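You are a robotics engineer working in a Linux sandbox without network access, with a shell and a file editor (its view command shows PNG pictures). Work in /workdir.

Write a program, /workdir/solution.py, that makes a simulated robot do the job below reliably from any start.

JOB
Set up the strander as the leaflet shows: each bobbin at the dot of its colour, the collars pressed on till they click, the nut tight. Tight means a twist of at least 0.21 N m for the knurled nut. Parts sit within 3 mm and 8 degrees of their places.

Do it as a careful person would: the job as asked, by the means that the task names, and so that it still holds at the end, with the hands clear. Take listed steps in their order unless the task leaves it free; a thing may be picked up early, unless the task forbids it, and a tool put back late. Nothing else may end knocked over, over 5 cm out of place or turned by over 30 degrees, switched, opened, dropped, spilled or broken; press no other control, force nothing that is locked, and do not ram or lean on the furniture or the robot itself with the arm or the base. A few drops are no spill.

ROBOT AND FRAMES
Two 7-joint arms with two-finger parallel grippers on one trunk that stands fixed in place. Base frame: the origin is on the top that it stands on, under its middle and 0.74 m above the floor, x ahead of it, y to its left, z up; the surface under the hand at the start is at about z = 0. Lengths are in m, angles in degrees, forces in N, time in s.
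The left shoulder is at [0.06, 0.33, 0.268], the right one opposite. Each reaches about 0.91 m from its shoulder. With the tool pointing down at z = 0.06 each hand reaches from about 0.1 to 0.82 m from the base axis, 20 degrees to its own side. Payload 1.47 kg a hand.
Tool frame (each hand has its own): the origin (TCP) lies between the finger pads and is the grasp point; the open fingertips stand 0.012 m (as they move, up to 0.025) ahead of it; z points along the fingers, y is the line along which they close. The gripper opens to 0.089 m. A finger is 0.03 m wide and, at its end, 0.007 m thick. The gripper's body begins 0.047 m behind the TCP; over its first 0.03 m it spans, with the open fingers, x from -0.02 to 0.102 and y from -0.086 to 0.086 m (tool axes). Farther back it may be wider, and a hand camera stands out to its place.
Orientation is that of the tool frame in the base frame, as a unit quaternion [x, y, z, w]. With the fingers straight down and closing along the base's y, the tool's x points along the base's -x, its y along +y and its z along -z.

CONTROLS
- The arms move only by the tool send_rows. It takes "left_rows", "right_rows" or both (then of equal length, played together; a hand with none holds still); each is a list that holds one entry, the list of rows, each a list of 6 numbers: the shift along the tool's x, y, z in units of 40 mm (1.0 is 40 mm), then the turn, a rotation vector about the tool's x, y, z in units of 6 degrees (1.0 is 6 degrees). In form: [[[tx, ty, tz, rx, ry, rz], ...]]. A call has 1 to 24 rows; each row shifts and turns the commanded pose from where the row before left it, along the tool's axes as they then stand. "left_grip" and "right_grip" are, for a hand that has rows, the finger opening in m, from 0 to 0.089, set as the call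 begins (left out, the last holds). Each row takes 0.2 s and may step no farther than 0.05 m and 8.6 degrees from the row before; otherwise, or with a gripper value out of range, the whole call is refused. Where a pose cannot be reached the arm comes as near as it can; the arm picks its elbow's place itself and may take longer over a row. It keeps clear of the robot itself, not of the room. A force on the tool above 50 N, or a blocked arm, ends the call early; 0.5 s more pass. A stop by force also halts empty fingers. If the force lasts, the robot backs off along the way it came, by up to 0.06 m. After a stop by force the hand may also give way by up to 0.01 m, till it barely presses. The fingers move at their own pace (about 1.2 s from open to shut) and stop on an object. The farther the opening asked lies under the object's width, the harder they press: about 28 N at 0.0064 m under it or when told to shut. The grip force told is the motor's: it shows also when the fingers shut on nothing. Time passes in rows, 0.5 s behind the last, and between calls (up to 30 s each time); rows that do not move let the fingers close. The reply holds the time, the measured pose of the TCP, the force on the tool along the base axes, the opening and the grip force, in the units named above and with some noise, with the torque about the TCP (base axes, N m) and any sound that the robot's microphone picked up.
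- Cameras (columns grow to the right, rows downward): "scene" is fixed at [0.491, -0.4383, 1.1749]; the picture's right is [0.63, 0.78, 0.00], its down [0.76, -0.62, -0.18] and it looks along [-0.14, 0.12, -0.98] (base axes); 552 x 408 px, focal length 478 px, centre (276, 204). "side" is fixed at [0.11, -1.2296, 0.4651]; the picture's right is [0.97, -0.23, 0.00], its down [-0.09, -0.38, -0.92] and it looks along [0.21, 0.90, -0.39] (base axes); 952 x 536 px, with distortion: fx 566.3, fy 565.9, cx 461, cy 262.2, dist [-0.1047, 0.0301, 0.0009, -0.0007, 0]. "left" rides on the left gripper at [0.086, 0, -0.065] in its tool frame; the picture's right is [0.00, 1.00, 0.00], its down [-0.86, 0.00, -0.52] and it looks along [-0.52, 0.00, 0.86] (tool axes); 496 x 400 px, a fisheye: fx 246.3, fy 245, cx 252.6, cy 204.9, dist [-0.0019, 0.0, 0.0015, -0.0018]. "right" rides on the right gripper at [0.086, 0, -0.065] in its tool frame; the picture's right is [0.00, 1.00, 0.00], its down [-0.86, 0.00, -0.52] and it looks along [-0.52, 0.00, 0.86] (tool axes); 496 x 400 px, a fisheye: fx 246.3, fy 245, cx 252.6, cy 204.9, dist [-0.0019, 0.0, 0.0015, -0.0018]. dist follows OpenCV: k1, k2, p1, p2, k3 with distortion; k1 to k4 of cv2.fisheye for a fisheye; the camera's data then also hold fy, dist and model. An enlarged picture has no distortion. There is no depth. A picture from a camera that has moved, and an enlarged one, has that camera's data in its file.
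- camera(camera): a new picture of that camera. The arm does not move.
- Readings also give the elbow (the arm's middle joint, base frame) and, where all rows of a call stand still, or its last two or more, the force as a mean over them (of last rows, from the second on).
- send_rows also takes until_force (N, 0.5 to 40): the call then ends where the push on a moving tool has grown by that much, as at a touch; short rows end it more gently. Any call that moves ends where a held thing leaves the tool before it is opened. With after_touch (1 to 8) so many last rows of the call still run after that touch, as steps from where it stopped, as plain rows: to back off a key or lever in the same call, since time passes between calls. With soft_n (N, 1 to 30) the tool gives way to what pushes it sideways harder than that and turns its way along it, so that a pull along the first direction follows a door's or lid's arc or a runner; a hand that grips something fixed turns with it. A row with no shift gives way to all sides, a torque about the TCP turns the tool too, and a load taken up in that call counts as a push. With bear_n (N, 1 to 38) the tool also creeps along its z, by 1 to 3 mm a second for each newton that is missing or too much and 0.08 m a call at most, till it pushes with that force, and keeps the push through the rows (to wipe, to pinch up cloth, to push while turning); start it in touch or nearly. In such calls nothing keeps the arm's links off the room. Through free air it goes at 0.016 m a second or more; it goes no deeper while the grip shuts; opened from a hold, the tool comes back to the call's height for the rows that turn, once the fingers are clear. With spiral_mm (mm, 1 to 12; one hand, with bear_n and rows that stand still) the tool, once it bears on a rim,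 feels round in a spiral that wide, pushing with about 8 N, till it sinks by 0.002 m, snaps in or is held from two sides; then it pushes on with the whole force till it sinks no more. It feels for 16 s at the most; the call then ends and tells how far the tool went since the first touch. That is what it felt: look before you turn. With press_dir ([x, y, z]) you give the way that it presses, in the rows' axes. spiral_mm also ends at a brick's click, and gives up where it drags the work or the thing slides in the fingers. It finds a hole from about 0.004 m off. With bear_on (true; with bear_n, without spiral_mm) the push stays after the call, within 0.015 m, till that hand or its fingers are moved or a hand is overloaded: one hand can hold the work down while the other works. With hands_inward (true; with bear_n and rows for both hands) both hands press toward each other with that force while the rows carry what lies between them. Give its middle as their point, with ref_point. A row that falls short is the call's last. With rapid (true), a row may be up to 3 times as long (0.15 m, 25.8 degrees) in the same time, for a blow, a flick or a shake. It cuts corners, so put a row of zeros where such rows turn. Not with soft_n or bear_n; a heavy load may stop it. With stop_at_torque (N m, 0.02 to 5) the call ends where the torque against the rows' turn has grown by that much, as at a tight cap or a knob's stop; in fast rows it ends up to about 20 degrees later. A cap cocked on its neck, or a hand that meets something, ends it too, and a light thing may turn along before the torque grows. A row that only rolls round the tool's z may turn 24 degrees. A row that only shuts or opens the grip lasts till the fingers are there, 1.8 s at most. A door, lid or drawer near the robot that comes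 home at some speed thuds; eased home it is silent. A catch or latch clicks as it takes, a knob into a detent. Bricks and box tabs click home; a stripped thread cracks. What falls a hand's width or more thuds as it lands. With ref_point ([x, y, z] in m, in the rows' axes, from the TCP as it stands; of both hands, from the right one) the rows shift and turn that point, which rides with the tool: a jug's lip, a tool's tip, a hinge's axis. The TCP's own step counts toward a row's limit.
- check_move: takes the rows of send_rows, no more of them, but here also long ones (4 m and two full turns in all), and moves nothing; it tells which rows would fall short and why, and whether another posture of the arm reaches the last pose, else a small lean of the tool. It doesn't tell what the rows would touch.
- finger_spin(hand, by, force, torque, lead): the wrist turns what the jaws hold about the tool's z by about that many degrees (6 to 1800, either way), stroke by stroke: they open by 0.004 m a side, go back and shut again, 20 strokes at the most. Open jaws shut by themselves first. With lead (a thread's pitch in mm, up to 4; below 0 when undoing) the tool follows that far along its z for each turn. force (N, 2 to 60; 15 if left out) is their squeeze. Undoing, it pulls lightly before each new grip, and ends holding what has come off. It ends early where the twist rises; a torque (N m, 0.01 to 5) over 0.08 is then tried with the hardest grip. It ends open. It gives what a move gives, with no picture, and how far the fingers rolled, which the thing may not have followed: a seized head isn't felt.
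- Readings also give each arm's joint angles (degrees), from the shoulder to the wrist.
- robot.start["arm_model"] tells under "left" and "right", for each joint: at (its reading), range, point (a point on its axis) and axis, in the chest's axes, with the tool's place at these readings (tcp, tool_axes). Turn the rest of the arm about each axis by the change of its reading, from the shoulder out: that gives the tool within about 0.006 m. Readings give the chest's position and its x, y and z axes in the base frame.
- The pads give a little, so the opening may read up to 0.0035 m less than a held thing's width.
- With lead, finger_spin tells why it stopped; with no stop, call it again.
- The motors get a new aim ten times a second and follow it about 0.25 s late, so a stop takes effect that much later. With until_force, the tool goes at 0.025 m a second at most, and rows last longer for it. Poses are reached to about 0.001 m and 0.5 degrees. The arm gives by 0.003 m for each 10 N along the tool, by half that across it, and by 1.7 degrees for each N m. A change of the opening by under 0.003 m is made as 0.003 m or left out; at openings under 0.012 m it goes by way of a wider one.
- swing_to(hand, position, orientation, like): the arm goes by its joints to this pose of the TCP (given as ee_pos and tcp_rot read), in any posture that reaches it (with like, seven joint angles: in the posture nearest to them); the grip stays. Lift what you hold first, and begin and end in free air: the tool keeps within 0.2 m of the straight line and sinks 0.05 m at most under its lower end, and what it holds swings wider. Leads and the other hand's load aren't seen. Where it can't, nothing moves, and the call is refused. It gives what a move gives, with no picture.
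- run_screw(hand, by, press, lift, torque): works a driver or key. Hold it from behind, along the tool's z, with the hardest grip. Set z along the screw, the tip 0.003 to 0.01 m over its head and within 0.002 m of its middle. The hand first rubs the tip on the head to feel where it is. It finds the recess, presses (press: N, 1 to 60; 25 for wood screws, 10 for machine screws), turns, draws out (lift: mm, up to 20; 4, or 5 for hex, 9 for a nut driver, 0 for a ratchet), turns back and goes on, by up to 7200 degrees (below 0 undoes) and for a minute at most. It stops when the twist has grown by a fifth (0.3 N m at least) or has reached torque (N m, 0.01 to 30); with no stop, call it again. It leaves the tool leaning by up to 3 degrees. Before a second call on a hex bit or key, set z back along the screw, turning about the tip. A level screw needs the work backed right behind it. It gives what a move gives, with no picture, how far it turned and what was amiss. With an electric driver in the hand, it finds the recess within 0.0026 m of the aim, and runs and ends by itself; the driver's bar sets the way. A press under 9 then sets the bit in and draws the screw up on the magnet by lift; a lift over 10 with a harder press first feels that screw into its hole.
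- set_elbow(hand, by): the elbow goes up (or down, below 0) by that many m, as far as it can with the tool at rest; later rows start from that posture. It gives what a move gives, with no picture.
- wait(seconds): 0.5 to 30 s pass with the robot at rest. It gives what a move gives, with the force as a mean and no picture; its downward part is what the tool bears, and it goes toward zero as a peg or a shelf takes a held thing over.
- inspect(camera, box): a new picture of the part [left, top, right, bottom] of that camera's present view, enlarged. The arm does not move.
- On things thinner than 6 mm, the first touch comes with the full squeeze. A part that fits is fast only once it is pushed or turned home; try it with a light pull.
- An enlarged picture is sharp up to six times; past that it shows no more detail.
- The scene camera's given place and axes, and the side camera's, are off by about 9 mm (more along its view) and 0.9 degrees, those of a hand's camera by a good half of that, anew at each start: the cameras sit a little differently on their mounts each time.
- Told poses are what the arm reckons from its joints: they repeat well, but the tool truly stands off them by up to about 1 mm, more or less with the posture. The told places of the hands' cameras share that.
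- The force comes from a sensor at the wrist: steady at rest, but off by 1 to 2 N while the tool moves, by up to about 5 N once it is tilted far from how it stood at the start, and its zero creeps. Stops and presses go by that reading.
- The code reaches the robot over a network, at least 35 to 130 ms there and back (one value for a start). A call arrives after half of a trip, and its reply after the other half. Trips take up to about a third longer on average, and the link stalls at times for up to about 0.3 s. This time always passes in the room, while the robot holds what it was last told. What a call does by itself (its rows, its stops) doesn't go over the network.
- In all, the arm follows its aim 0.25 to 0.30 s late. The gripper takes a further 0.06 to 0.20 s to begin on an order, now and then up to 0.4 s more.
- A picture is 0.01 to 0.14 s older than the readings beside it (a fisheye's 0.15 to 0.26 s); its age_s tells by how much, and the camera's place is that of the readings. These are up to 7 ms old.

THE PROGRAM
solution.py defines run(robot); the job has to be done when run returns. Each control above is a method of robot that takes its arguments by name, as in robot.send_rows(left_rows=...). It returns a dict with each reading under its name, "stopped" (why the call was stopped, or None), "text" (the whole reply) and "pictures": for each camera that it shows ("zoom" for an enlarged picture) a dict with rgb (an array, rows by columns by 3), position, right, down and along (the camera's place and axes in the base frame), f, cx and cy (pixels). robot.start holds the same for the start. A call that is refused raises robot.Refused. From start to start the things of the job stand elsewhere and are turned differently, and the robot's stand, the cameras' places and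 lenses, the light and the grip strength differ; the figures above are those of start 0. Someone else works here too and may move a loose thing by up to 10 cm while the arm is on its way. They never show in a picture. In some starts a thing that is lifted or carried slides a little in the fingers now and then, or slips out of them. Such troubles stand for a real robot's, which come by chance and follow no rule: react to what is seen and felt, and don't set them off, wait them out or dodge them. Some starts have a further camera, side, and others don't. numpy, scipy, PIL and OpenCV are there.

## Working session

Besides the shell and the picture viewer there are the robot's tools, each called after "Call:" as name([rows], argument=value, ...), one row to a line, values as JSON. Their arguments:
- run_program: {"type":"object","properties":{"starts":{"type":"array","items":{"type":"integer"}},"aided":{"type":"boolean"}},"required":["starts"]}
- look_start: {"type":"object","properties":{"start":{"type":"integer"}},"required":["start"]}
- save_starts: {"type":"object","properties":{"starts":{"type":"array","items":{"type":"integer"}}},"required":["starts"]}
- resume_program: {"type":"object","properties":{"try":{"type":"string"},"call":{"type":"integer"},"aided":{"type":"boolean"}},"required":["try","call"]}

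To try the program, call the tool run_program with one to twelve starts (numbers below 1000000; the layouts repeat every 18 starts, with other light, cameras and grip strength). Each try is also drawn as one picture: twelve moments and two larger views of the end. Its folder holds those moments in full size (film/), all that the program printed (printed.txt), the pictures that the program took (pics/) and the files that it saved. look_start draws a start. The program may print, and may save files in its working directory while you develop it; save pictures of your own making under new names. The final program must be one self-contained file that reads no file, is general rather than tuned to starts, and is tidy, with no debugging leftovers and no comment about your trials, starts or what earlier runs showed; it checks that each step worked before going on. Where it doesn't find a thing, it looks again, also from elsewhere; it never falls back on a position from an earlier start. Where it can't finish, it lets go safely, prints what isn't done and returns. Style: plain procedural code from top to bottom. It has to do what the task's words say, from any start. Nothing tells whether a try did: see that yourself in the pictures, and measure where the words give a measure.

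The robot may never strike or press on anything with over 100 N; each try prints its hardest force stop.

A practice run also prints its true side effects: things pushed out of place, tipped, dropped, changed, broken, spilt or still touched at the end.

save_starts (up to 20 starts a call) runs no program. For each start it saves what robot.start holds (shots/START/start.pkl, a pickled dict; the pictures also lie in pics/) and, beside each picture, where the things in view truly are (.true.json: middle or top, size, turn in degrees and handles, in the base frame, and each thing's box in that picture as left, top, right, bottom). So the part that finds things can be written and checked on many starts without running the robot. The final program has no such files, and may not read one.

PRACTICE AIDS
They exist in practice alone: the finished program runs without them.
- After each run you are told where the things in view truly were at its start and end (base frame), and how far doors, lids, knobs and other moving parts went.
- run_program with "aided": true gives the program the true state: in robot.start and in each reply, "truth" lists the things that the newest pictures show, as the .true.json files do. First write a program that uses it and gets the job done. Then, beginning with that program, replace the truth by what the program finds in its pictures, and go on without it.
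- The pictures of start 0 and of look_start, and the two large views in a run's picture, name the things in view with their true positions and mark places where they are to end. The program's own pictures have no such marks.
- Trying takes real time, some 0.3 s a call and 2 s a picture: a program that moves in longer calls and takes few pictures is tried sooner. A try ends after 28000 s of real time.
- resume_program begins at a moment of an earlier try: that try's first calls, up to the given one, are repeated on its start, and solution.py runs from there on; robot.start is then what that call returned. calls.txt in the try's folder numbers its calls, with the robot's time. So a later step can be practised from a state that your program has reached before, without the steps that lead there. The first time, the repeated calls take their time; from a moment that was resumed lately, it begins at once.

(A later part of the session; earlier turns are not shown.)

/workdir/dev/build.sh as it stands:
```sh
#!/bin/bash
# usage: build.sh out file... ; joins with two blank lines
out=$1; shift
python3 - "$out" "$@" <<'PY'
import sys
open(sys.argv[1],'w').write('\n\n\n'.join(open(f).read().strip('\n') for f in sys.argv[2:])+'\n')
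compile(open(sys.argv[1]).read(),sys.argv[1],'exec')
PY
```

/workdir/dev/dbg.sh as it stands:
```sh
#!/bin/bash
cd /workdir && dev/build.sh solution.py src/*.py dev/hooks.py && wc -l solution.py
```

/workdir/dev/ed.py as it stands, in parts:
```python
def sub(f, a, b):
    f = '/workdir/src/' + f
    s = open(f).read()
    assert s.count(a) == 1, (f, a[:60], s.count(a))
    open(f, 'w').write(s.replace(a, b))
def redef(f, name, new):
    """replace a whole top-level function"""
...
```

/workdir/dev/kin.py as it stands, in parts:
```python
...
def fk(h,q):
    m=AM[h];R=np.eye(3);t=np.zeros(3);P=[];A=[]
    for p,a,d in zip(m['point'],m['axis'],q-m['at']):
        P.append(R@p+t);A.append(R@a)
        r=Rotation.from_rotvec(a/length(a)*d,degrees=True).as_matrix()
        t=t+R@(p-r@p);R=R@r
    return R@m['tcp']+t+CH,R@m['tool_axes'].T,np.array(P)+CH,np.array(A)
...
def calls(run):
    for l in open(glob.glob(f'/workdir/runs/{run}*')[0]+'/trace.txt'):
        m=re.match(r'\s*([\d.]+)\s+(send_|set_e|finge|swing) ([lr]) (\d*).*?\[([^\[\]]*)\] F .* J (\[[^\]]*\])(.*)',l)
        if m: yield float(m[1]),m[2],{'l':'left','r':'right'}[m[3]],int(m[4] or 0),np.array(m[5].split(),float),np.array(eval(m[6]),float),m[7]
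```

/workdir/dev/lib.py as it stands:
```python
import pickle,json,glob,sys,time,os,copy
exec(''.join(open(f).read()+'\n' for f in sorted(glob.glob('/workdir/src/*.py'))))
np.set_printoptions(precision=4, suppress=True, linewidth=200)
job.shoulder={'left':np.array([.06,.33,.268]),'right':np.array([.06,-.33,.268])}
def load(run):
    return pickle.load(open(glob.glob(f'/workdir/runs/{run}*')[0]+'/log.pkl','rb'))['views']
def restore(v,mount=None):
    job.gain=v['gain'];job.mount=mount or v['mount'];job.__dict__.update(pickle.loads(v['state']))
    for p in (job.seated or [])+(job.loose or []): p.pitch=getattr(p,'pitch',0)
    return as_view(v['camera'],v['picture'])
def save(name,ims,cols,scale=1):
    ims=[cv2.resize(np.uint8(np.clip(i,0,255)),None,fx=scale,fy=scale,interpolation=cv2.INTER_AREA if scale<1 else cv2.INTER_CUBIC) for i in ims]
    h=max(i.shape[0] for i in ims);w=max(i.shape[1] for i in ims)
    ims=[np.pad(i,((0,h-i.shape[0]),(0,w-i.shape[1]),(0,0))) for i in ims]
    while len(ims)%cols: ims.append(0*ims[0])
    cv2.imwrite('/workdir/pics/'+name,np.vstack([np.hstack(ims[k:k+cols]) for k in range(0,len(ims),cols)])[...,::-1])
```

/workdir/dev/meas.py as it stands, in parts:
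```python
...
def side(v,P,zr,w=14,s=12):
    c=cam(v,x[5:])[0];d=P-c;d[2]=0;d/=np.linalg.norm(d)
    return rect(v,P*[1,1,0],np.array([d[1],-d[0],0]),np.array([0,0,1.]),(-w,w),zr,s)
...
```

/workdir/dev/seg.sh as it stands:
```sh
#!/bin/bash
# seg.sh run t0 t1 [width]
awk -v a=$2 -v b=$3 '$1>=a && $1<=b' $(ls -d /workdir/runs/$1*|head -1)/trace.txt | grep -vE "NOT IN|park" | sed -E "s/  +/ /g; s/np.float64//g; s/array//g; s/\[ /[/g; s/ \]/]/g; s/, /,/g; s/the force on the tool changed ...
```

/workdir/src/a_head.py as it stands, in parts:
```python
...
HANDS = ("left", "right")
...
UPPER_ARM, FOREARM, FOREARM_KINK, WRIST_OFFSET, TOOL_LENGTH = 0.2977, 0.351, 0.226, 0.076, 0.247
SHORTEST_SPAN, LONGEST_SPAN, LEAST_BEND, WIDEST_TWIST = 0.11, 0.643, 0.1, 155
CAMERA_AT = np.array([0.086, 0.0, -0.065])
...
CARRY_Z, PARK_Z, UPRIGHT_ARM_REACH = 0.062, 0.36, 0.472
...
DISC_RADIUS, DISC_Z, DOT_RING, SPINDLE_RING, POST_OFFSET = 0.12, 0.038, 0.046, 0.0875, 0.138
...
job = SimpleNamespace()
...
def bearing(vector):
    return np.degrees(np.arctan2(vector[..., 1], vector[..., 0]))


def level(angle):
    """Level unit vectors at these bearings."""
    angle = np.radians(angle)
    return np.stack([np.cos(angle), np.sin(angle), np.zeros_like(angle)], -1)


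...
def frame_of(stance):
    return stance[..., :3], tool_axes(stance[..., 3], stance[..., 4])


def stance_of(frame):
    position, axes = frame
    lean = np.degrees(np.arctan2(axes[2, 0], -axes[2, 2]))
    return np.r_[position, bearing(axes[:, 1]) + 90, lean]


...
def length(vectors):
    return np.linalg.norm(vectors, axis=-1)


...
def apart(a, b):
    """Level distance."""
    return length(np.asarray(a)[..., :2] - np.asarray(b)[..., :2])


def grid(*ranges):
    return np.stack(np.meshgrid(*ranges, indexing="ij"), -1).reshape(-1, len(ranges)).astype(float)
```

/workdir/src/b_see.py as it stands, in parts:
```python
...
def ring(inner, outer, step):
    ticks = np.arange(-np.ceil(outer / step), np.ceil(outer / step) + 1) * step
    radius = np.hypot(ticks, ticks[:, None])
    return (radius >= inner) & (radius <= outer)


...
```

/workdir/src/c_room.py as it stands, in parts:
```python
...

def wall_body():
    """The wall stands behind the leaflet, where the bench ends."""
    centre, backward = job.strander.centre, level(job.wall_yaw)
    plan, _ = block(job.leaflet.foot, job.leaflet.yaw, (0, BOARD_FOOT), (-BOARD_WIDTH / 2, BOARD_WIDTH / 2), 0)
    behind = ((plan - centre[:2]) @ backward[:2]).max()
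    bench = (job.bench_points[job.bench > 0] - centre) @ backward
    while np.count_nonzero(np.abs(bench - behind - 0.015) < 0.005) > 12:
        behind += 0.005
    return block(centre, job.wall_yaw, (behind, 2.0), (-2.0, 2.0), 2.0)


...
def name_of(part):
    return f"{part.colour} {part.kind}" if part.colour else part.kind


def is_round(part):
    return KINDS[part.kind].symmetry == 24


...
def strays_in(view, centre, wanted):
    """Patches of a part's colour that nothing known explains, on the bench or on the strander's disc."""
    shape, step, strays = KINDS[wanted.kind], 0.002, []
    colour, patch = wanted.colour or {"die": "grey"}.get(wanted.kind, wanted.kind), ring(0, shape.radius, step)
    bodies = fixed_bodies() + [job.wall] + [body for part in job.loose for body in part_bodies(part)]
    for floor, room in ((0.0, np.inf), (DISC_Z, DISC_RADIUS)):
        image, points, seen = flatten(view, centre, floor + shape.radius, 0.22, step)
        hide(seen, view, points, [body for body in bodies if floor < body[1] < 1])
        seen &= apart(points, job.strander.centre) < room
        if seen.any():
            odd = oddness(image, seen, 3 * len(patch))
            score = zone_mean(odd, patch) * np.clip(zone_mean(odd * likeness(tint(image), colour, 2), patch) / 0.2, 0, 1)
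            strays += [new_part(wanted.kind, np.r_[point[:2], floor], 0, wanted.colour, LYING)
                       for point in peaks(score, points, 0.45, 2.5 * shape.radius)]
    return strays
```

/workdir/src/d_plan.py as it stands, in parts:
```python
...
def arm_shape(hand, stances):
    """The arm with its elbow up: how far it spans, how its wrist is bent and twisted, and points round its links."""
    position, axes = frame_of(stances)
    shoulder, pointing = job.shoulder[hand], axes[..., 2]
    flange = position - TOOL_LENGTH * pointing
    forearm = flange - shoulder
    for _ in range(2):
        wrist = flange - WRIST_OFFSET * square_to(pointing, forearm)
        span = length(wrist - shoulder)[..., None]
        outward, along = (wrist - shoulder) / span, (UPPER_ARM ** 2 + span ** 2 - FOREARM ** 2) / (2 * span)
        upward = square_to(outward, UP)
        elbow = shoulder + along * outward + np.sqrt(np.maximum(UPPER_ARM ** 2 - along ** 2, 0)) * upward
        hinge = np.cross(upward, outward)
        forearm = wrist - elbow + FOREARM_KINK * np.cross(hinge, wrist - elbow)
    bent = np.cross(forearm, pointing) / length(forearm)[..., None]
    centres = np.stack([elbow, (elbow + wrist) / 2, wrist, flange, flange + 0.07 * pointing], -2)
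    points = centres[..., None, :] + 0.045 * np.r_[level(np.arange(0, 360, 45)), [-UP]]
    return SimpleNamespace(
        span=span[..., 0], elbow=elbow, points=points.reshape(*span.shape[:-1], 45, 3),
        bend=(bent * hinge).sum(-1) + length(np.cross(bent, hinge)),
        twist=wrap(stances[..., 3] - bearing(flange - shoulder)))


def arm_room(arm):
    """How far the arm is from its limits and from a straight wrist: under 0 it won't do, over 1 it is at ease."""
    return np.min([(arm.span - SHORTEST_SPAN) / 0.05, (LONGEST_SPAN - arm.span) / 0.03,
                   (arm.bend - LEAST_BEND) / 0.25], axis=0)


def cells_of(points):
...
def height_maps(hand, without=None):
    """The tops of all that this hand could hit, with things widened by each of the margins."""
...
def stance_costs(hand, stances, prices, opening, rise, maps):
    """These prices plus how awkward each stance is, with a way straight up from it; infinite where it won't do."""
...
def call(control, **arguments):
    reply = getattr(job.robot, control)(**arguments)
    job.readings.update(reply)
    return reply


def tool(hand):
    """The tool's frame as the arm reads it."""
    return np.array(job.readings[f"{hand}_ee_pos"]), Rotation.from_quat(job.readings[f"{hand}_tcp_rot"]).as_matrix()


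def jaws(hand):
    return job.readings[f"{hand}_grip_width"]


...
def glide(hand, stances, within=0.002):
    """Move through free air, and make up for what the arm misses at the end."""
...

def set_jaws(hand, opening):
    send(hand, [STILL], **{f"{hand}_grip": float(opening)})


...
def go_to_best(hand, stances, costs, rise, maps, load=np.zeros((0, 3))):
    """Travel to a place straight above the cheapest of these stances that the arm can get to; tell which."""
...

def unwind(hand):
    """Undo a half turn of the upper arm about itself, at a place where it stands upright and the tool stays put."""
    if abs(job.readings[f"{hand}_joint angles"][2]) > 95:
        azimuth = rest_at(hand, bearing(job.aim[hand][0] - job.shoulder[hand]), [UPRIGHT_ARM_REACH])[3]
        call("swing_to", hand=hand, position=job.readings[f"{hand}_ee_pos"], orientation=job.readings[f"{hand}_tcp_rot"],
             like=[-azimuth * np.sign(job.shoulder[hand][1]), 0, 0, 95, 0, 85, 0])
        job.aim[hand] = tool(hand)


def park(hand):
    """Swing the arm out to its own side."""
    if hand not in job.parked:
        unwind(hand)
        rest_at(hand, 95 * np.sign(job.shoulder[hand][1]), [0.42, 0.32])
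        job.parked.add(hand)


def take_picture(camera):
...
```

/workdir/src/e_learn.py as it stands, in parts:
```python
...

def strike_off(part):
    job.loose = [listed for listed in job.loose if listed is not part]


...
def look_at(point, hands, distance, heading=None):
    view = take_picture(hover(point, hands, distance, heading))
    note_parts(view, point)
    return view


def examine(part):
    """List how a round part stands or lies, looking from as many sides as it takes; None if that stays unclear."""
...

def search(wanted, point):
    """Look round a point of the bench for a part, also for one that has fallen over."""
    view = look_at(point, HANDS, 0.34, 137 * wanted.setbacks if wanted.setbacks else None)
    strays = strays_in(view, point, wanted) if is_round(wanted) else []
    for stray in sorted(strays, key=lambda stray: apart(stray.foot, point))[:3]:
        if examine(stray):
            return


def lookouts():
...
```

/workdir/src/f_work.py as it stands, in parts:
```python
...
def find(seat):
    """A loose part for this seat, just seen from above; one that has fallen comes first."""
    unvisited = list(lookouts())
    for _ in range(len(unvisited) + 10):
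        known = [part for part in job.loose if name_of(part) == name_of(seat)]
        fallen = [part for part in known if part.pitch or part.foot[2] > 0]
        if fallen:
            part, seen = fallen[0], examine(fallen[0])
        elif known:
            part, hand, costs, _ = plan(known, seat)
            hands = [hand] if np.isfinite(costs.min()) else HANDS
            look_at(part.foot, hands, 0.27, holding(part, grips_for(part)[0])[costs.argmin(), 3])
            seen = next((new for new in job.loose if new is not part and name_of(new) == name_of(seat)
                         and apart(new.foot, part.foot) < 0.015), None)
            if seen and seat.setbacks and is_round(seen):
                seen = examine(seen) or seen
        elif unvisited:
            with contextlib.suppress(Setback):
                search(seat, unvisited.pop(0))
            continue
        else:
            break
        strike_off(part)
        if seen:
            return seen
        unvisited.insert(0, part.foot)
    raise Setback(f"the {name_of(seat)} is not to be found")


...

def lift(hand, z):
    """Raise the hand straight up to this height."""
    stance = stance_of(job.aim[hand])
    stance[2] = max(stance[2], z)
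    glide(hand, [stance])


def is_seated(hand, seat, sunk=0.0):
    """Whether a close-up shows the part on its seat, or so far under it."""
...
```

```bash
cd /workdir && J=1 dev/seg.sh 022_start2 505 557 200 | grep -v "SETBACK\|recover\|plan" | head -42 | sed -E "s/\['right hand out of reach.*//"; dev/seg.sh 022_start7 650 900 170 | grep -vE "send_|set_e|picture" | head -40
```

```text
 505.8 send_ r 8 [0.3866 -0.3549 0.1466 0.1146 -0.0001] F [0.2,-0.7,0.3] w 0.0335 J [1,-21,-5,152,-3,49,-2] 
 506.6 send_ r 1 [0.387 -0.3547 0.1378 0.2292 -0.0002] F [0.1,-0.4,0.2] w 0.0335 J [1,-20,-5,153,-3,47,-2] 
 507.6 picture 42 inspect right
 507.6 pose_in ('die','sure 0.72',([0.363,-0.356,0.]),0,0,'TRUE',[('closing die',[0.364,-0.357,0.011],180)])
 507.6 find ('die',([0.363,-0.356,0.]),0)
 511.8 send_ r 1 [0.3863 -0.3549 0.1668 0.2291 0.1144] F [-0.5,-0.6,-0.1] w 0.0335 J [1,-24,-5,151,-3,53,-2] 
 513.0 send_ r 3 [0.3461 -0.3557 0.1954 0.3437 0.1142] F [0.0,-0.7,0.0] w 0.0335 J [0,-36,-5,154,-3,62,-2] 
 513.8 send_ r 1 [0.3466 -0.3558 0.1958 0.3437 0.1142] F [0.1,-0.8,0.2] w 0.0335 J [0,-36,-5,154,-3,62,-2] 
 514.8 picture 43 camera right
 514.8 look_at (([0.363,-0.356,0.]),16)
 514.8 find ('die',([0.3636,-0.3553,0.]),0)
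 516.6 send_ r 1 {'right_grip': 0.034} [0.3466 -0.3558 0.1957 0.3437 0.1142] F [0.3,-0.6,0.1] w 0.0335 J [0,-36,-5,154,-3,62,-2] 
 517.6 send_ r 2 [0.3634 -0.355 0.1956 0.2292 -0.0002] F [0.2,-0.2,0.5] w 0.0335 J [0,-31,-5,151,-3,60,-2] 
 518.8 send_ r 3 [0.3631 -0.3545 0.1013 0.3439 -0.1149] F [0.4,-0.3,0.3] w 0.0335 J [0,-20,-6,160,-3,40,-3] 
 519.9 picture 44 inspect right
 519.9 measure ('die',([-0.7,-0.6,0.]),(0.0),0.96)
 520.9 send_ r 1 [0.3632 -0.3558 0.1015 0.2291 0.1144] F [0.3,-0.3,0.0] w 0.0335 J [0,-20,-6,160,-3,40,-3] 
 524.3 send_ r 14 {'until_force': 6} [0.3626 -0.3561 0.0362 0.2292 -0.0002] F [0.0,-0.4,0.2] w 0.0335 J [1,-7,-6,163,-2,24,-4] 
 525.7 send_ r 1 {'right_grip': 0.016} [0.3624 -0.3562 0.0368 0. 0.] F [0.2,-0.7,1.1] w 0.0237 J [1,-7,-6,163,-2,24,-4] 
 526.8 send_ r 2 [0.3625 -0.3557 0.1018 0. 0.] F [-0.2,-0.6,-0.6] w 0.0237 J [0,-20,-6,160,-3,40,-2] 
 526.8 take ('die',([-0.0005,0.0001,0.0368,0. ,0.]))
 528.0 send_ r 3 [0.3626 -0.3551 0.1043 4.8473 12.8716] F [0.0,-0.3,-0.7] w 0.0237 J [1,-30,-8,171,-3,26,-9] 
 529.0 send_ r 2 [0.3631 -0.3557 0.1054 10.0209 25.1799] F [-0.4,-0.8,-0.7] w 0.0237 J [4,-35,-18,180,-3,10,-20] 
 531.3 send_ r 2 [0.3627 -0.356 0.1061 15.121 37.6508] F [-0.1,-0.4,-0.5] w 0.0237 J [26,-47,-79,176,-97,11,26] 
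 532.7 set_e r {'by': 0.15} [0.3631 -0.3558 0.1062 15.121 37.6508] F [-0.1,-0.7,-0.5] w 0.0237 J [25,-30,-70,169,-118,-6,57] 
 533.6 send_ r 2 [0.3625 -0.3554 0.1068 20.0414 50.1401] F [-0.6,-0.5,-1.1] w 0.0237 J [36,-52,-99,169,-138,1,49] 
 535.1 set_e r {'by': 0.15} [0.3629 -0.3557 0.1071 20.0331 50.2423] F [-0.1,-0.5,-0.4] w 0.0237 J [38,-48,-87,164,-166,-2,92] 
 535.9 send_ r 1 [0.3629 -0.3557 0.107 19.883 50.2326] F [0.0,-0.3,-0.8] w 0.0237 J [38,-48,-87,164,-166,-2,92] 
 537.0 send_ r 1 {'right_grip': 0.034} [0.3629 -0.3557 0.107 19.883 50.2326] F [0.0,-0.6,0.1] w 0.0343 J [38,-48,-87,164,-166,-2,92] 
 538.2 send_ r 1 {'right_grip': 0.016} [0.3629 -0.3557 0.1069 19.883 50.2326] F [-0.1,-0.4,0.0] w 0.0164 J [38,-48,-87,164,-166,-2,92] 
 539.4 send_ r 1 {'right_grip': 0.034} [0.3629 -0.3557 0.1069 20.0331 50.2423] F [-0.2,-0.5,0.1] w 0.0343 J [38,-48,-87,164,-166,-2,92] 
 540.3 send_ r 1 [0.3625 -0.3561 0.1265 19.9838 49.972] F [-0.2,-0.8,-0.1] w 0.0343 J [33,-46,-80,164,-162,-6,91] 
 541.5 send_ r 3 [0.3634 -0.3554 0.1654 18.6393 37.6204] F [-0.2,-0.5,0.3] w 0.0343 J [4,-26,-37,157,-145,-24,99] 
 542.6 set_e r {'by': 0.15} [0.3633 -0.3558 0.166 18.6393 37.6204] F [-0.3,-0.3,0.2] w 0.0343 J [-10,-23,-28,159,-133,-28,84] 
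 543.6 send_ r 2 [0.3632 -0.3551 0.2048 17.4714 24.9168] F [-0.3,-0.7,0.0] w 0.0343 J [-26,-20,4,142,-154,-42,122] 
 544.5 set_e r {'by': 0.15} [0.3636 -0.3553 0.2051 17.4506 24.7891] F [0.2,-0.4,-0.1] w 0.0343 J [-27,-20,4,142,-154,-42,122] 
 545.5 send_ r 2 [0.3644 -0.3553 0.2447 16.328 12.5516] F [-0.4,-0.2,0.1] w 0.0343 J [-32,-14,18,127,-167,-56,143] 
 546.4 set_e r {'by': 0.15} [0.3643 -0.3553 0.2447 16.328 12.5516] F [-0.2,-0.3,0.1] w 0.0343 J [-32,-14,18,127,-167,-56,143] 
 547.5 send_ r 2 [0.3641 -0.3549 0.2641 15.061 0.1587] F [-0.1,-0.3,0.2] w 0.0343 J [-57,-6,49,115,-175,-69,154] 
 548.4 set_e r {'by': 0.15} [0.3641 -0.3552 0.2641 15.0609 0.2573] F [-0.2,-0.2,0.3] w 0.0343 J [-57,-6,48,115,-175,-69,154] 
 549.1 send_ r 1 [0.3641 -0.3552 0.2641 15.0609 0.2573] F [0.0,-0.2,0.3] w 0.0343 J [-57,-6,48,115,-175,-69,154] 
 550.2 picture 45 camera right
 657.9 pose_in ('die','sure 0.55',([0.2532,-0.6063,0.]),90,179,'TRUE',[])
 674.4 pose_in ('die','sure 0.37',([0.2529,-0.603 ,-0.]),90,148,'TRUE',[])
 682.8 pose_in ('die','sure 0.46',([0.2537,-0.5986,-0.]),90,-1,'TRUE',[])
 694.6 pose_in ('die','sure 0.50',([0.314 ,-0.6149,-0.]),90,180,'TRUE',[])
 702.9 pose_in ('die','sure 0.54',([0.3106,-0.6065,-0.]),90,0,'TRUE',[])
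 716.5 pose_in ('die','sure 0.55',([0.3094,-0.6137,0.]),90,89,'TRUE',[])
 716.5 recover 
 731.6 pose_in ('die','sure 0.55',([0.3069,-0.6068,0.]),90,0,'TRUE',[])
 746.4 pose_in ('die','sure 0.48',([0.3116,-0.6153,0.]),90,0,'TRUE',[])
 753.9 pose_in ('die','sure 0.37',([0.3089,-0.6145,0.]),90,116,'TRUE',[])
 763.3 pose_in ('die','sure 0.56',([0.3084,-0.6094,0.]),90,0,'TRUE',[])
 763.3 find ('die',([0.3084,-0.6094,0.]),90)
 763.3 plan_righting ('die',([0.3084,-0.6094,0.]),90,180,'right','cost 1.4',([0.,65.]),'to',(([0.3 ,-0.55,0.]),0,0.0))
 782.6 measure ('die',([0. ,0.3,0.]),(180.4),0.32)
 790.3 SETBACK in take the fingers missed the die
 790.3 recover 
 796.2 pose_in ('die','sure 0.53',([0.3059,-0.6131,0.]),90,88,'TRUE',[])
 805.5 pose_in ('die','sure 0.57',([0.3092,-0.6086,0.]),90,0,'TRUE',[])
 805.5 find ('die',([0.3092,-0.6086,0.]),90)
 805.5 plan_righting ('die',([0.3092,-0.6086,0.]),90,0,'right','cost 1.2',([0.,58.]),'to',(([0.3 ,-0.55,0.]),0,0.0))
 825.9 measure ('die',([0.1,-0.2,0.]),(-2.5),0.33)
 832.8 SETBACK in take the fingers missed the die
 832.8 recover 
 838.8 pose_in ('die','sure 0.48',([0.3092,-0.6141,0.]),90,0,'TRUE',[])
 848.2 pose_in ('die','sure 0.53',([0.3084,-0.6067,-0.]),90,0,'TRUE',[])
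 864.1 pose_in ('die','sure 0.55',([0.3082,-0.6132,0.]),90,89,'TRUE',[])
 864.1 find ('die',([0.3082,-0.6132,0.]),90)
 864.1 plan_righting ('die',([0.3082,-0.6132,0.]),90,269,'right','cost 1.1',([0.,65.]),'to',(([0.3 ,-0.55,0.]),0,0.0))
 881.6 measure ('die',([0. ,0.1,0.]),(266.4),0.33)
 889.3 SETBACK in take the fingers missed the die
 895.2 pose_in ('die','sure 0.56',([0.3081,-0.6144,0.]),90,0,'TRUE',[])
 895.2 find ('die',([0.3081,-0.6144,0.]),90)
```

```bash
cd /workdir && python3 - <<'E' 2>&1 | tail -5
exec(open('dev/lib.py').read())
V=load('022_start7')
ims=[V[i]['picture']['rgb'] for i in (53,54,58,60)]
ims=[cv2.resize(np.uint8(i),(496,400)) for i in ims]
save('m.png',ims,2)
for i in (53,54): print([ (t['name'],np.round(t['centre'],3),t['tilt']) for t in V[i]['truth'] if 'die' in t['name']])
E
```

```text
[('die bridge', array([ 0.141, -0.13 ,  0.008]), 0), ('closing die', array([ 0.357, -0.451,  0.011]), 180)]
[('die bridge', array([ 0.141, -0.13 ,  0.008]), 0), ('closing die', array([ 0.357, -0.451,  0.011]), 180)]
```

View /workdir/pics/m.png

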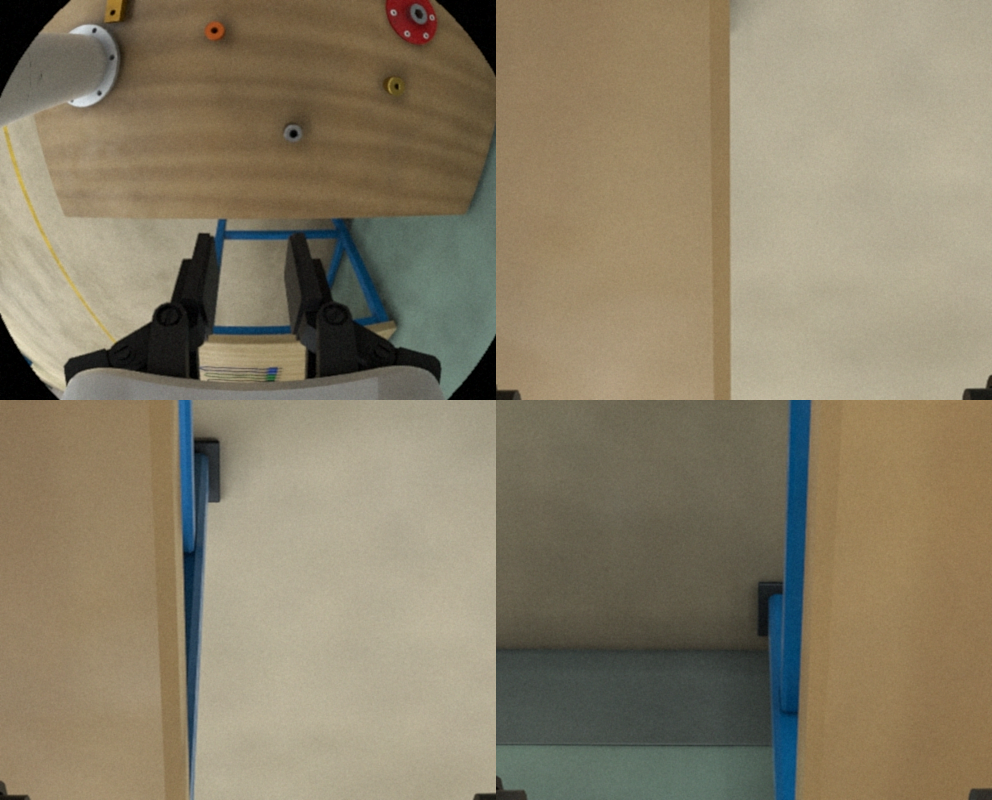

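```bash
cd /workdir && cat > /tmp/e.py <<'E'
exec(open('/workdir/dev/ed.py').read())
redef('d_plan.py','rest_at','''def resting_stances(hand, azimuth, radii, maps):
    """Upright stances high over the bench and their costs, which are least at this bearing from the shoulder."""
    shoulder = job.shoulder[hand]
    azimuths, radius = grid(np.arange(-15, 166, 15) * np.sign(shoulder[1]), radii).T
    stances = np.column_stack([shoulder[:2] + radius[:, None] * level(azimuths)[:, :2],
                               np.full(len(radius), PARK_Z), azimuths, np.zeros(len(radius))])
    return stances, stance_costs(hand, stances, np.abs(azimuths - azimuth) / 20 - radius, jaws(hand), 0, maps)
''')
redef('d_plan.py','unwind','''def unwind(hand):
    """Bring a shoulder or wrist that has turned over back, best where the upper arm is upright and the tool stays put."""
    joints, shoulder = job.readings[f"{hand}_joint angles"], job.shoulder[hand]
    if abs(joints[2]) < 95 and joints[5] > 0:
        return
    maps = height_maps(hand)
    stances, costs = resting_stances(hand, bearing(job.aim[hand][0] - shoulder), [UPRIGHT_ARM_REACH], maps)
    try:
        stance = stances[go_to_best(hand, stances, costs, 0, maps)]
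    except Setback:
        stance = stances[costs.argmin()]
        lift(hand, PARK_Z)
    call("swing_to", hand=hand, position=stance[:3].tolist(),
         orientation=Rotation.from_matrix(frame_of(stance)[1]).as_quat().tolist(),
         like=[-stance[3] * np.sign(shoulder[1]), 0, 0, 95, 0, 85, 0])
    job.aim[hand] = tool(hand)
''')
redef('d_plan.py','park','''def park(hand):
    """Swing the arm out to its own side."""
    if hand not in job.parked:
        unwind(hand)
        maps = height_maps(hand)
        go_to_best(hand, *resting_stances(hand, 95 * np.sign(job.shoulder[hand][1]), [0.42, 0.32], maps), 0, maps)
        job.parked.add(hand)
''')
redef('f_work.py','lift','')
sub('d_plan.py','def set_jaws(','''def lift(hand, z):
    """Raise the hand straight up to this height."""
    stance = stance_of(job.aim[hand])
    stance[2] = max(stance[2], z)
    glide(hand, [stance])


def set_jaws(''')
sub('d_plan.py','bend=(bent * hinge).sum(-1) + length(np.cross(bent, hinge)),','bend=(bent * hinge).sum(-1) + 0.3 * length(np.cross(bent, hinge)), lean=stances[..., 4],')
redef('d_plan.py','arm_room','''def arm_room(arm):
    """How far the arm is from its limits and from a straight wrist: under 0 it won't do, over 1 it is at ease."""
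    shortest = np.interp(np.abs(arm.lean), (10, 40), SHORTEST_SPANS)
    return np.min([(arm.span - shortest) / 0.05, (LONGEST_SPAN - arm.span) / 0.03,
                   (arm.bend - LEAST_BEND) / 0.2], axis=0)
''')
sub('a_head.py','SHORTEST_SPAN, LONGEST_SPAN, LEAST_BEND, WIDEST_TWIST = 0.11, 0.643, 0.1, 155','SHORTEST_SPANS, LONGEST_SPAN, LEAST_BEND, WIDEST_TWIST = (0.11, 0.17), 0.643, 0.15, 155')
redef('e_learn.py','search','''def search(wanted, point):
    """Look round a point of the bench for a part and, if no further one stands there, for one that has fallen over."""
    known = len(like(wanted))
    view = look_at(point, HANDS, 0.34, 137 * wanted.setbacks if wanted.setbacks else None)
    strays = strays_in(view, point, wanted) if is_round(wanted) and len(like(wanted)) <= known else []
    for stray in sorted(strays, key=lambda stray: apart(stray.foot, point))[:3]:
        if examine(stray):
            return
''')
sub('e_learn.py','def strike_off(part):','''def like(part):
    """The loose parts of the same kind and colour."""
    return [listed for listed in job.loose if name_of(listed) == name_of(part)]


def strike_off(part):''')
sub('f_work.py','known = [part for part in job.loose if name_of(part) == name_of(seat)]','known = like(seat)')
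sub('f_work.py','''            seen = next((new for new in job.loose if new is not part and name_of(new) == name_of(seat)
                         and apart(new.foot, part.foot) < 0.015), None)''','''            seen = next((new for new in like(seat) if new is not part and apart(new.foot, part.foot) < 0.015), None)''')
sub('c_room.py','def wall_body():','''def on_bench(points):
    """Which points lie over the bench and clear of its edges."""
    whole = cv2.morphologyEx(job.bench, cv2.MORPH_CLOSE, np.uint8(ring(0, 0.05, 0.01)))
    cells = np.clip(np.int32((points - job.bench_points[0, 0]) / 0.01 + 0.5), 0, len(whole) - 1)
    return cv2.erode(whole, np.uint8(ring(0, 0.02, 0.01)))[cells[..., 1], cells[..., 0]] > 0


def wall_body():''')
sub('c_room.py','''    for floor, room in ((0.0, np.inf), (DISC_Z, DISC_RADIUS)):''','''    for floor in (0.0, DISC_Z):''')
sub('c_room.py','''        seen &= apart(points, job.strander.centre) < room
''','''        seen &= apart(points, job.strander.centre) < DISC_RADIUS if floor else on_bench(points)
''')
E
python3 /tmp/e.py; grep -n -A4 "^def put_on" src/f_work.py | head -3; grep -n -B4 "^def is_seated" src/f_work.py; cat dev/t6.py | head -50; python3 - <<'E'
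exec(open('/workdir/dev/kin.py').read())
for j4 in (160,165,170,175,178,181):
    P=fk('left',np.array([0,0,0,j4,0,60,0.]))[2]; print(j4, length(P[4]-P[0]).round(3))
E
```

```text
328:def put_on(seat):
329-    """Put the held part on its seat."""
330-    hand = job.held.hand
339-        lift(hand, home[2] + headroom(seat))
340-    raise Setback(f"the {name_of(seat)} does not go on")
341-
342-
343:def is_seated(hand, seat, sunk=0.0):
exec(open('/workdir/dev/lib.py').read())
W=pickle.load(open('dev/worlds.pkl','rb'))
def dry(L,world):
    vars(job).update(copy.deepcopy(world));job.seated=[];[vars(p).update(pitch=0,place=None) for p in job.loose];job.snags=[];job.random=np.random.default_rng(0);t0=time.time()
    global spindles_by_colour
    spindles_by_colour=lambda:dict(zip(BOBBIN_COLOURS,np.random.default_rng(L).permutation(6)))
    msg=''
    for step in seats_by_step():
        while step:
            seat=step.pop(0)
            try:
                for k in range(3):
                    part,hand,costs,goal=plan([p for p in job.loose if name_of(p)==name_of(seat)],seat)
                    if not np.isfinite(costs.min()): raise Setback()
                    g=grips_for(part)[0][costs.argmin()];maps=height_maps(hand)
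                    job.loose=[p for p in job.loose if p is not part];maps=height_maps(hand)
                    turns=np.arange(0,360,360/KINDS[part.kind].symmetry);st=np.array([holding(goal,g,t) for t in turns])
                    c=stance_costs(hand,st,0,wide_open(goal),headroom(goal),maps);a=raised(holding(part,g),headroom(part))
                    job.readings={f'{hand}_joint angles':[0]*6+[wrap(a[3]-bearing(a[:3]-job.shoulder[hand]))*np.sign(job.shoulder[hand][1])]}
                    pts=np.r_[hand_points(KINDS[part.kind].width),(part_points(goal.kind)-g[:3])@tool_axes(g[3],g[4])]
                    for n,i in enumerate(np.argsort(c)[:min(12,np.isfinite(c).sum())]):
                        way=route(hand,a,raised(st[i],headroom(goal)),pts,maps)
                        if way is not None:break
                    else: msg+=f' NOROUTE[{name_of(seat)[:3]} {hand}]';0
                    if abs(g[4])>10 or not (goal is seat) or costs.min()>5: msg+=f" {name_of(seat)[:3]}:{hand[0]}{g[4]:.0f}({costs.min():.0f}){'' if (goal is seat) else '>'}"
                    if (goal is seat): job.seated.append(goal);break
                    job.loose.append(goal)
            except Setback as e:
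                msg+=f' FAIL[{name_of(seat)}]';seat.setbacks+=1
                if seat.setbacks<2: step.append(seat)
    print(L,msg,'%.0fs'%(time.time()-t0),flush=True)
if __name__=='__main__':
  for L in (map(int,sys.argv[1:]) if sys.argv[1:] else range(18)): dry(L,W[L])
160 0.242
165 0.217
170 0.191
175 0.165
178 0.149
181 0.134
```

```bash
cd /workdir && cat > dev/k2.py <<'E'
exec(open('/workdir/dev/kin.py').read())
R=[]
for run in ('022_start2','022_start9','022_start12','022_start7'):
  for t,c,h,rows,st,q,note in calls(run):
    P=fk(h,q)[2];a=arm_shape(h,st)
    R.append((length(P[4]-P[0]),a.span,length(P[3]-a.elbow),q[3],st[4],a.bend,q[4],q[5]))
R=np.array(R)
m=(R[:,0]<0.19)&(R[:,2]<0.06)
print(R[m][::6].round(3)[:25])
E
python3 dev/k2.py | head -40; (python3 dev/t6.py 0 1 2 3 4 5 6 7 8 > /tmp/a.txt 2>&1 &  python3 dev/t6.py 9 10 11 12 13 14 15 16 17 > /tmp/b.txt 2>&1; wait); cat /tmp/a.txt /tmp/b.txt | cut -c1-300
```

```text
[[  0.144   0.159   0.022 179.     20.728   0.288   2.     16.   ]
 [  0.149   0.152   0.043 178.      9.88    0.943   6.     67.   ]
 [  0.175   0.176   0.038 173.     10.123   0.567  11.     34.   ]
 [  0.18    0.212   0.044 172.     33.184   0.337 -50.     20.   ]
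 [  0.186   0.183   0.055 171.      9.829   0.901 -13.     64.   ]
 [  0.175   0.177   0.042 173.     -0.344   0.935  -8.     70.   ]
 [  0.149   0.147   0.058 178.    -10.141   1.011 -11.     85.   ]
 [  0.149   0.148   0.045 178.     -0.036   0.8    13.     54.   ]
 [  0.175   0.176   0.02  173.     -0.      0.987   3.     81.   ]
 [  0.186   0.187   0.022 171.      0.021   0.408 -10.     24.   ]
 [  0.175   0.176   0.049 173.      9.756   0.9   -10.     64.   ]
 [  0.18    0.18    0.021 172.      3.434   0.722  10.     46.   ]
 [  0.175   0.174   0.037 173.      0.923   0.744  10.     49.   ]
 [  0.186   0.187   0.049 171.     -9.496   0.96   -5.     70.   ]
 [  0.18    0.189   0.028 172.     58.154   0.855 -50.     80.   ]
 [  0.149   0.15    0.052 178.     -0.161   0.946 -11.     72.   ]
 [  0.154   0.152   0.024 177.     -0.114   0.941   5.     70.   ]
 [  0.175   0.176   0.051 173.     10.24    0.984  -4.     73.   ]
 [  0.154   0.173   0.049 177.     21.132   0.551  10.     30.   ]]
0  FAIL[collar] FAIL[collar] 5s
1  col:r-10(7) 5s
2  6s
3  7s
4  col:l-10(16)> 6s
5  blu:l-20(5) bro:l-20(6) bri:r-10(8) die:r-20(7) 5s
6  5s
7  5s
8  blu:l-20(6) 7s
9  8s
10  8s
11  7s
12  FAIL[collar] FAIL[collar] 7s
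13  FAIL[collar] FAIL[collar] 5s
14  5s
15  yel:r42(20)> bro:l20(9)> whi:r20(5) 6s
16  7s
17  bro:l-20(7) col:r-42(18)> 6s
```

```bash
cd /workdir && python3 -c "
import pickle
exec(open('dev/lib.py').read())
W=pickle.load(open('dev/worlds.pkl','rb'));print(W[2].keys())"; grep -nE " 549\.[0-9]| 537\.[0-9]" runs/022_start2/calls.txt | head -4 | cut -c1-150; head -3 runs/022_start2/calls.txt | cut -c1-200; cat dev/res.sh
cat > dev/z_exp4.py <<'E'
def prepare():
    vars(job).update(_pk.load(open('/workdir/dev/worlds.pkl', 'rb'))[2])
    for p in job.loose: vars(p).update(pitch=0, place=None)
    job.aim = {h: tool(h) for h in HANDS}; job.parked = {'left'}
def assemble():
    unwind('right')
    print(job.readings['right_joint angles'], job.readings['text'][-300:])
    park('right')
def withdraw(): pass
E
dev/build.sh solution.py src/*.py dev/hooks.py dev/z_exp4.py
```

```text
dict_keys(['strander', 'leaflet', 'wall_yaw', 'wall', 'bench', 'bench_points', 'loose'])
379:379 537.0 s send_rows
392:392 549.1 s send_rows
1 1.7 s check_move
2 5.3 s send_rows
3 8.7 s send_rows
#!/bin/bash
# res.sh RUN N : prepare resume from state N; prints try and call
d=$(ls -d /workdir/runs/$1*); cp $d/state$(printf %02d $2).pkl /workdir/dev/resume.pkl
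python3 - $d <<'PY'
import pickle,sys
t=pickle.load(open('/workdir/dev/resume.pkl','rb'))['t']
L=[l.split() for l in open(sys.argv[1]+'/calls.txt') if l[0].isdigit()]
c=[l for l in L if abs(float(l[1])-t)<0.051 and l[3]!='check_move']
print(sys.argv[1].split('/')[-1],t,c)
PY
```

Call:
resume_program(try="022_start2", call=392)

```text
start 2: the program ran to its end; ended at 568 s after 31 calls; force stops 0; side effects: none; picture: runs/023_start2/film.png
truly, at the start (base frame, m): red core bobbin middle [0.421, 0.155, 0.025], turned 151.0 degrees; blue core bobbin middle [0.233, 0.125, 0.025], turned -145.0 degrees; yellow core bobbin middle [0.347, 0.313, 0.025], turned -119.0 degrees; green core bobbin middle [0.586, 0.277, 0.025], turned -120.0 degrees; brown core bobbin middle [0.219, 0.272, 0.025], turned 3.0 degrees; white core bobbin middle [0.333, 0.212, 0.025], turned -117.0 degrees; lay plate middle [0.451, -0.234, 0.009], turned 11.0 degrees; die bridge middle [0.327, -0.555, 0.008], turned -157.0 degrees; closing die middle [0.363, -0.426, 0.011], turned -140.0 degrees; locking collar middle [0.184, -0.094, 0.008], turned 123.0 degrees; locking collar middle [0.184, -0.269, 0.008], turned 37.0 degrees; locking collar middle [0.29, -0.369, 0.008], turned 172.0 degrees; locking collar middle [0.304, -0.238, 0.008], turned 160.0 degrees; locking collar middle [0.297, -0.294, 0.008], turned 149.0 degrees; locking collar middle [0.353, -0.298, 0.008], turned 145.0 degrees; knurled nut middle [0.488, -0.346, 0.011], turned 22.0 degrees
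truly, at the end (base frame, m): red core bobbin middle [0.421, 0.155, 0.025], turned 151.0 degrees; blue core bobbin middle [0.233, 0.125, 0.025], turned -145.0 degrees; yellow core bobbin middle [0.347, 0.313, 0.025], turned -119.0 degrees; green core bobbin middle [0.586, 0.277, 0.025], turned -120.0 degrees; brown core bobbin middle [0.219, 0.272, 0.025], turned 3.0 degrees; white core bobbin middle [0.333, 0.212, 0.025], turned -117.0 degrees; lay plate middle [0.451, -0.234, 0.009], turned 11.0 degrees; die bridge middle [0.327, -0.555, 0.008], turned -157.0 degrees; closing die middle [0.45, -0.311, 0.011], turned 87.0 degrees; locking collar middle [0.184, -0.094, 0.008], turned 123.0 degrees; locking collar middle [0.184, -0.269, 0.008], turned 37.0 degrees; locking collar middle [0.29, -0.369, 0.008], turned 172.0 degrees; locking collar middle [0.304, -0.238, 0.008], turned 160.0 degrees; locking collar middle [0.259, -0.313, 0.008], turned 65.0 degrees; locking collar middle [0.398, -0.229, 0.011], turned 65.0 degrees; knurled nut middle [0.488, -0.346, 0.011], turned 22.0 degrees
[12.7, -0.9, -12.6, 96.3, -0.1, 84.6, 0.1] , -0.3, 0.1]
right_ft_torque: [0.02, -0.05, 0.0]
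right_grip_width: 0.0343
right_gripper_force: 0.0
right_joint angles: [12.7, -0.9, -12.6, 96.3, -0.1, 84.6, 0.1]
right_elbow: [0.1082, -0.331, 0.562]
chest position: [-0.0, 0.0001, 0.268]
chest axes: [[1.0, 0.0, 0.0], [0.0, 1.0, 0.0], [0.0, 0.0, 1.0]]
The strander is set up.
real 355 s, robot 568 s
```

```bash
cd /workdir && dev/dbg.sh && cp -r src dev/src_v4
```

```text
1774 solution.py
```

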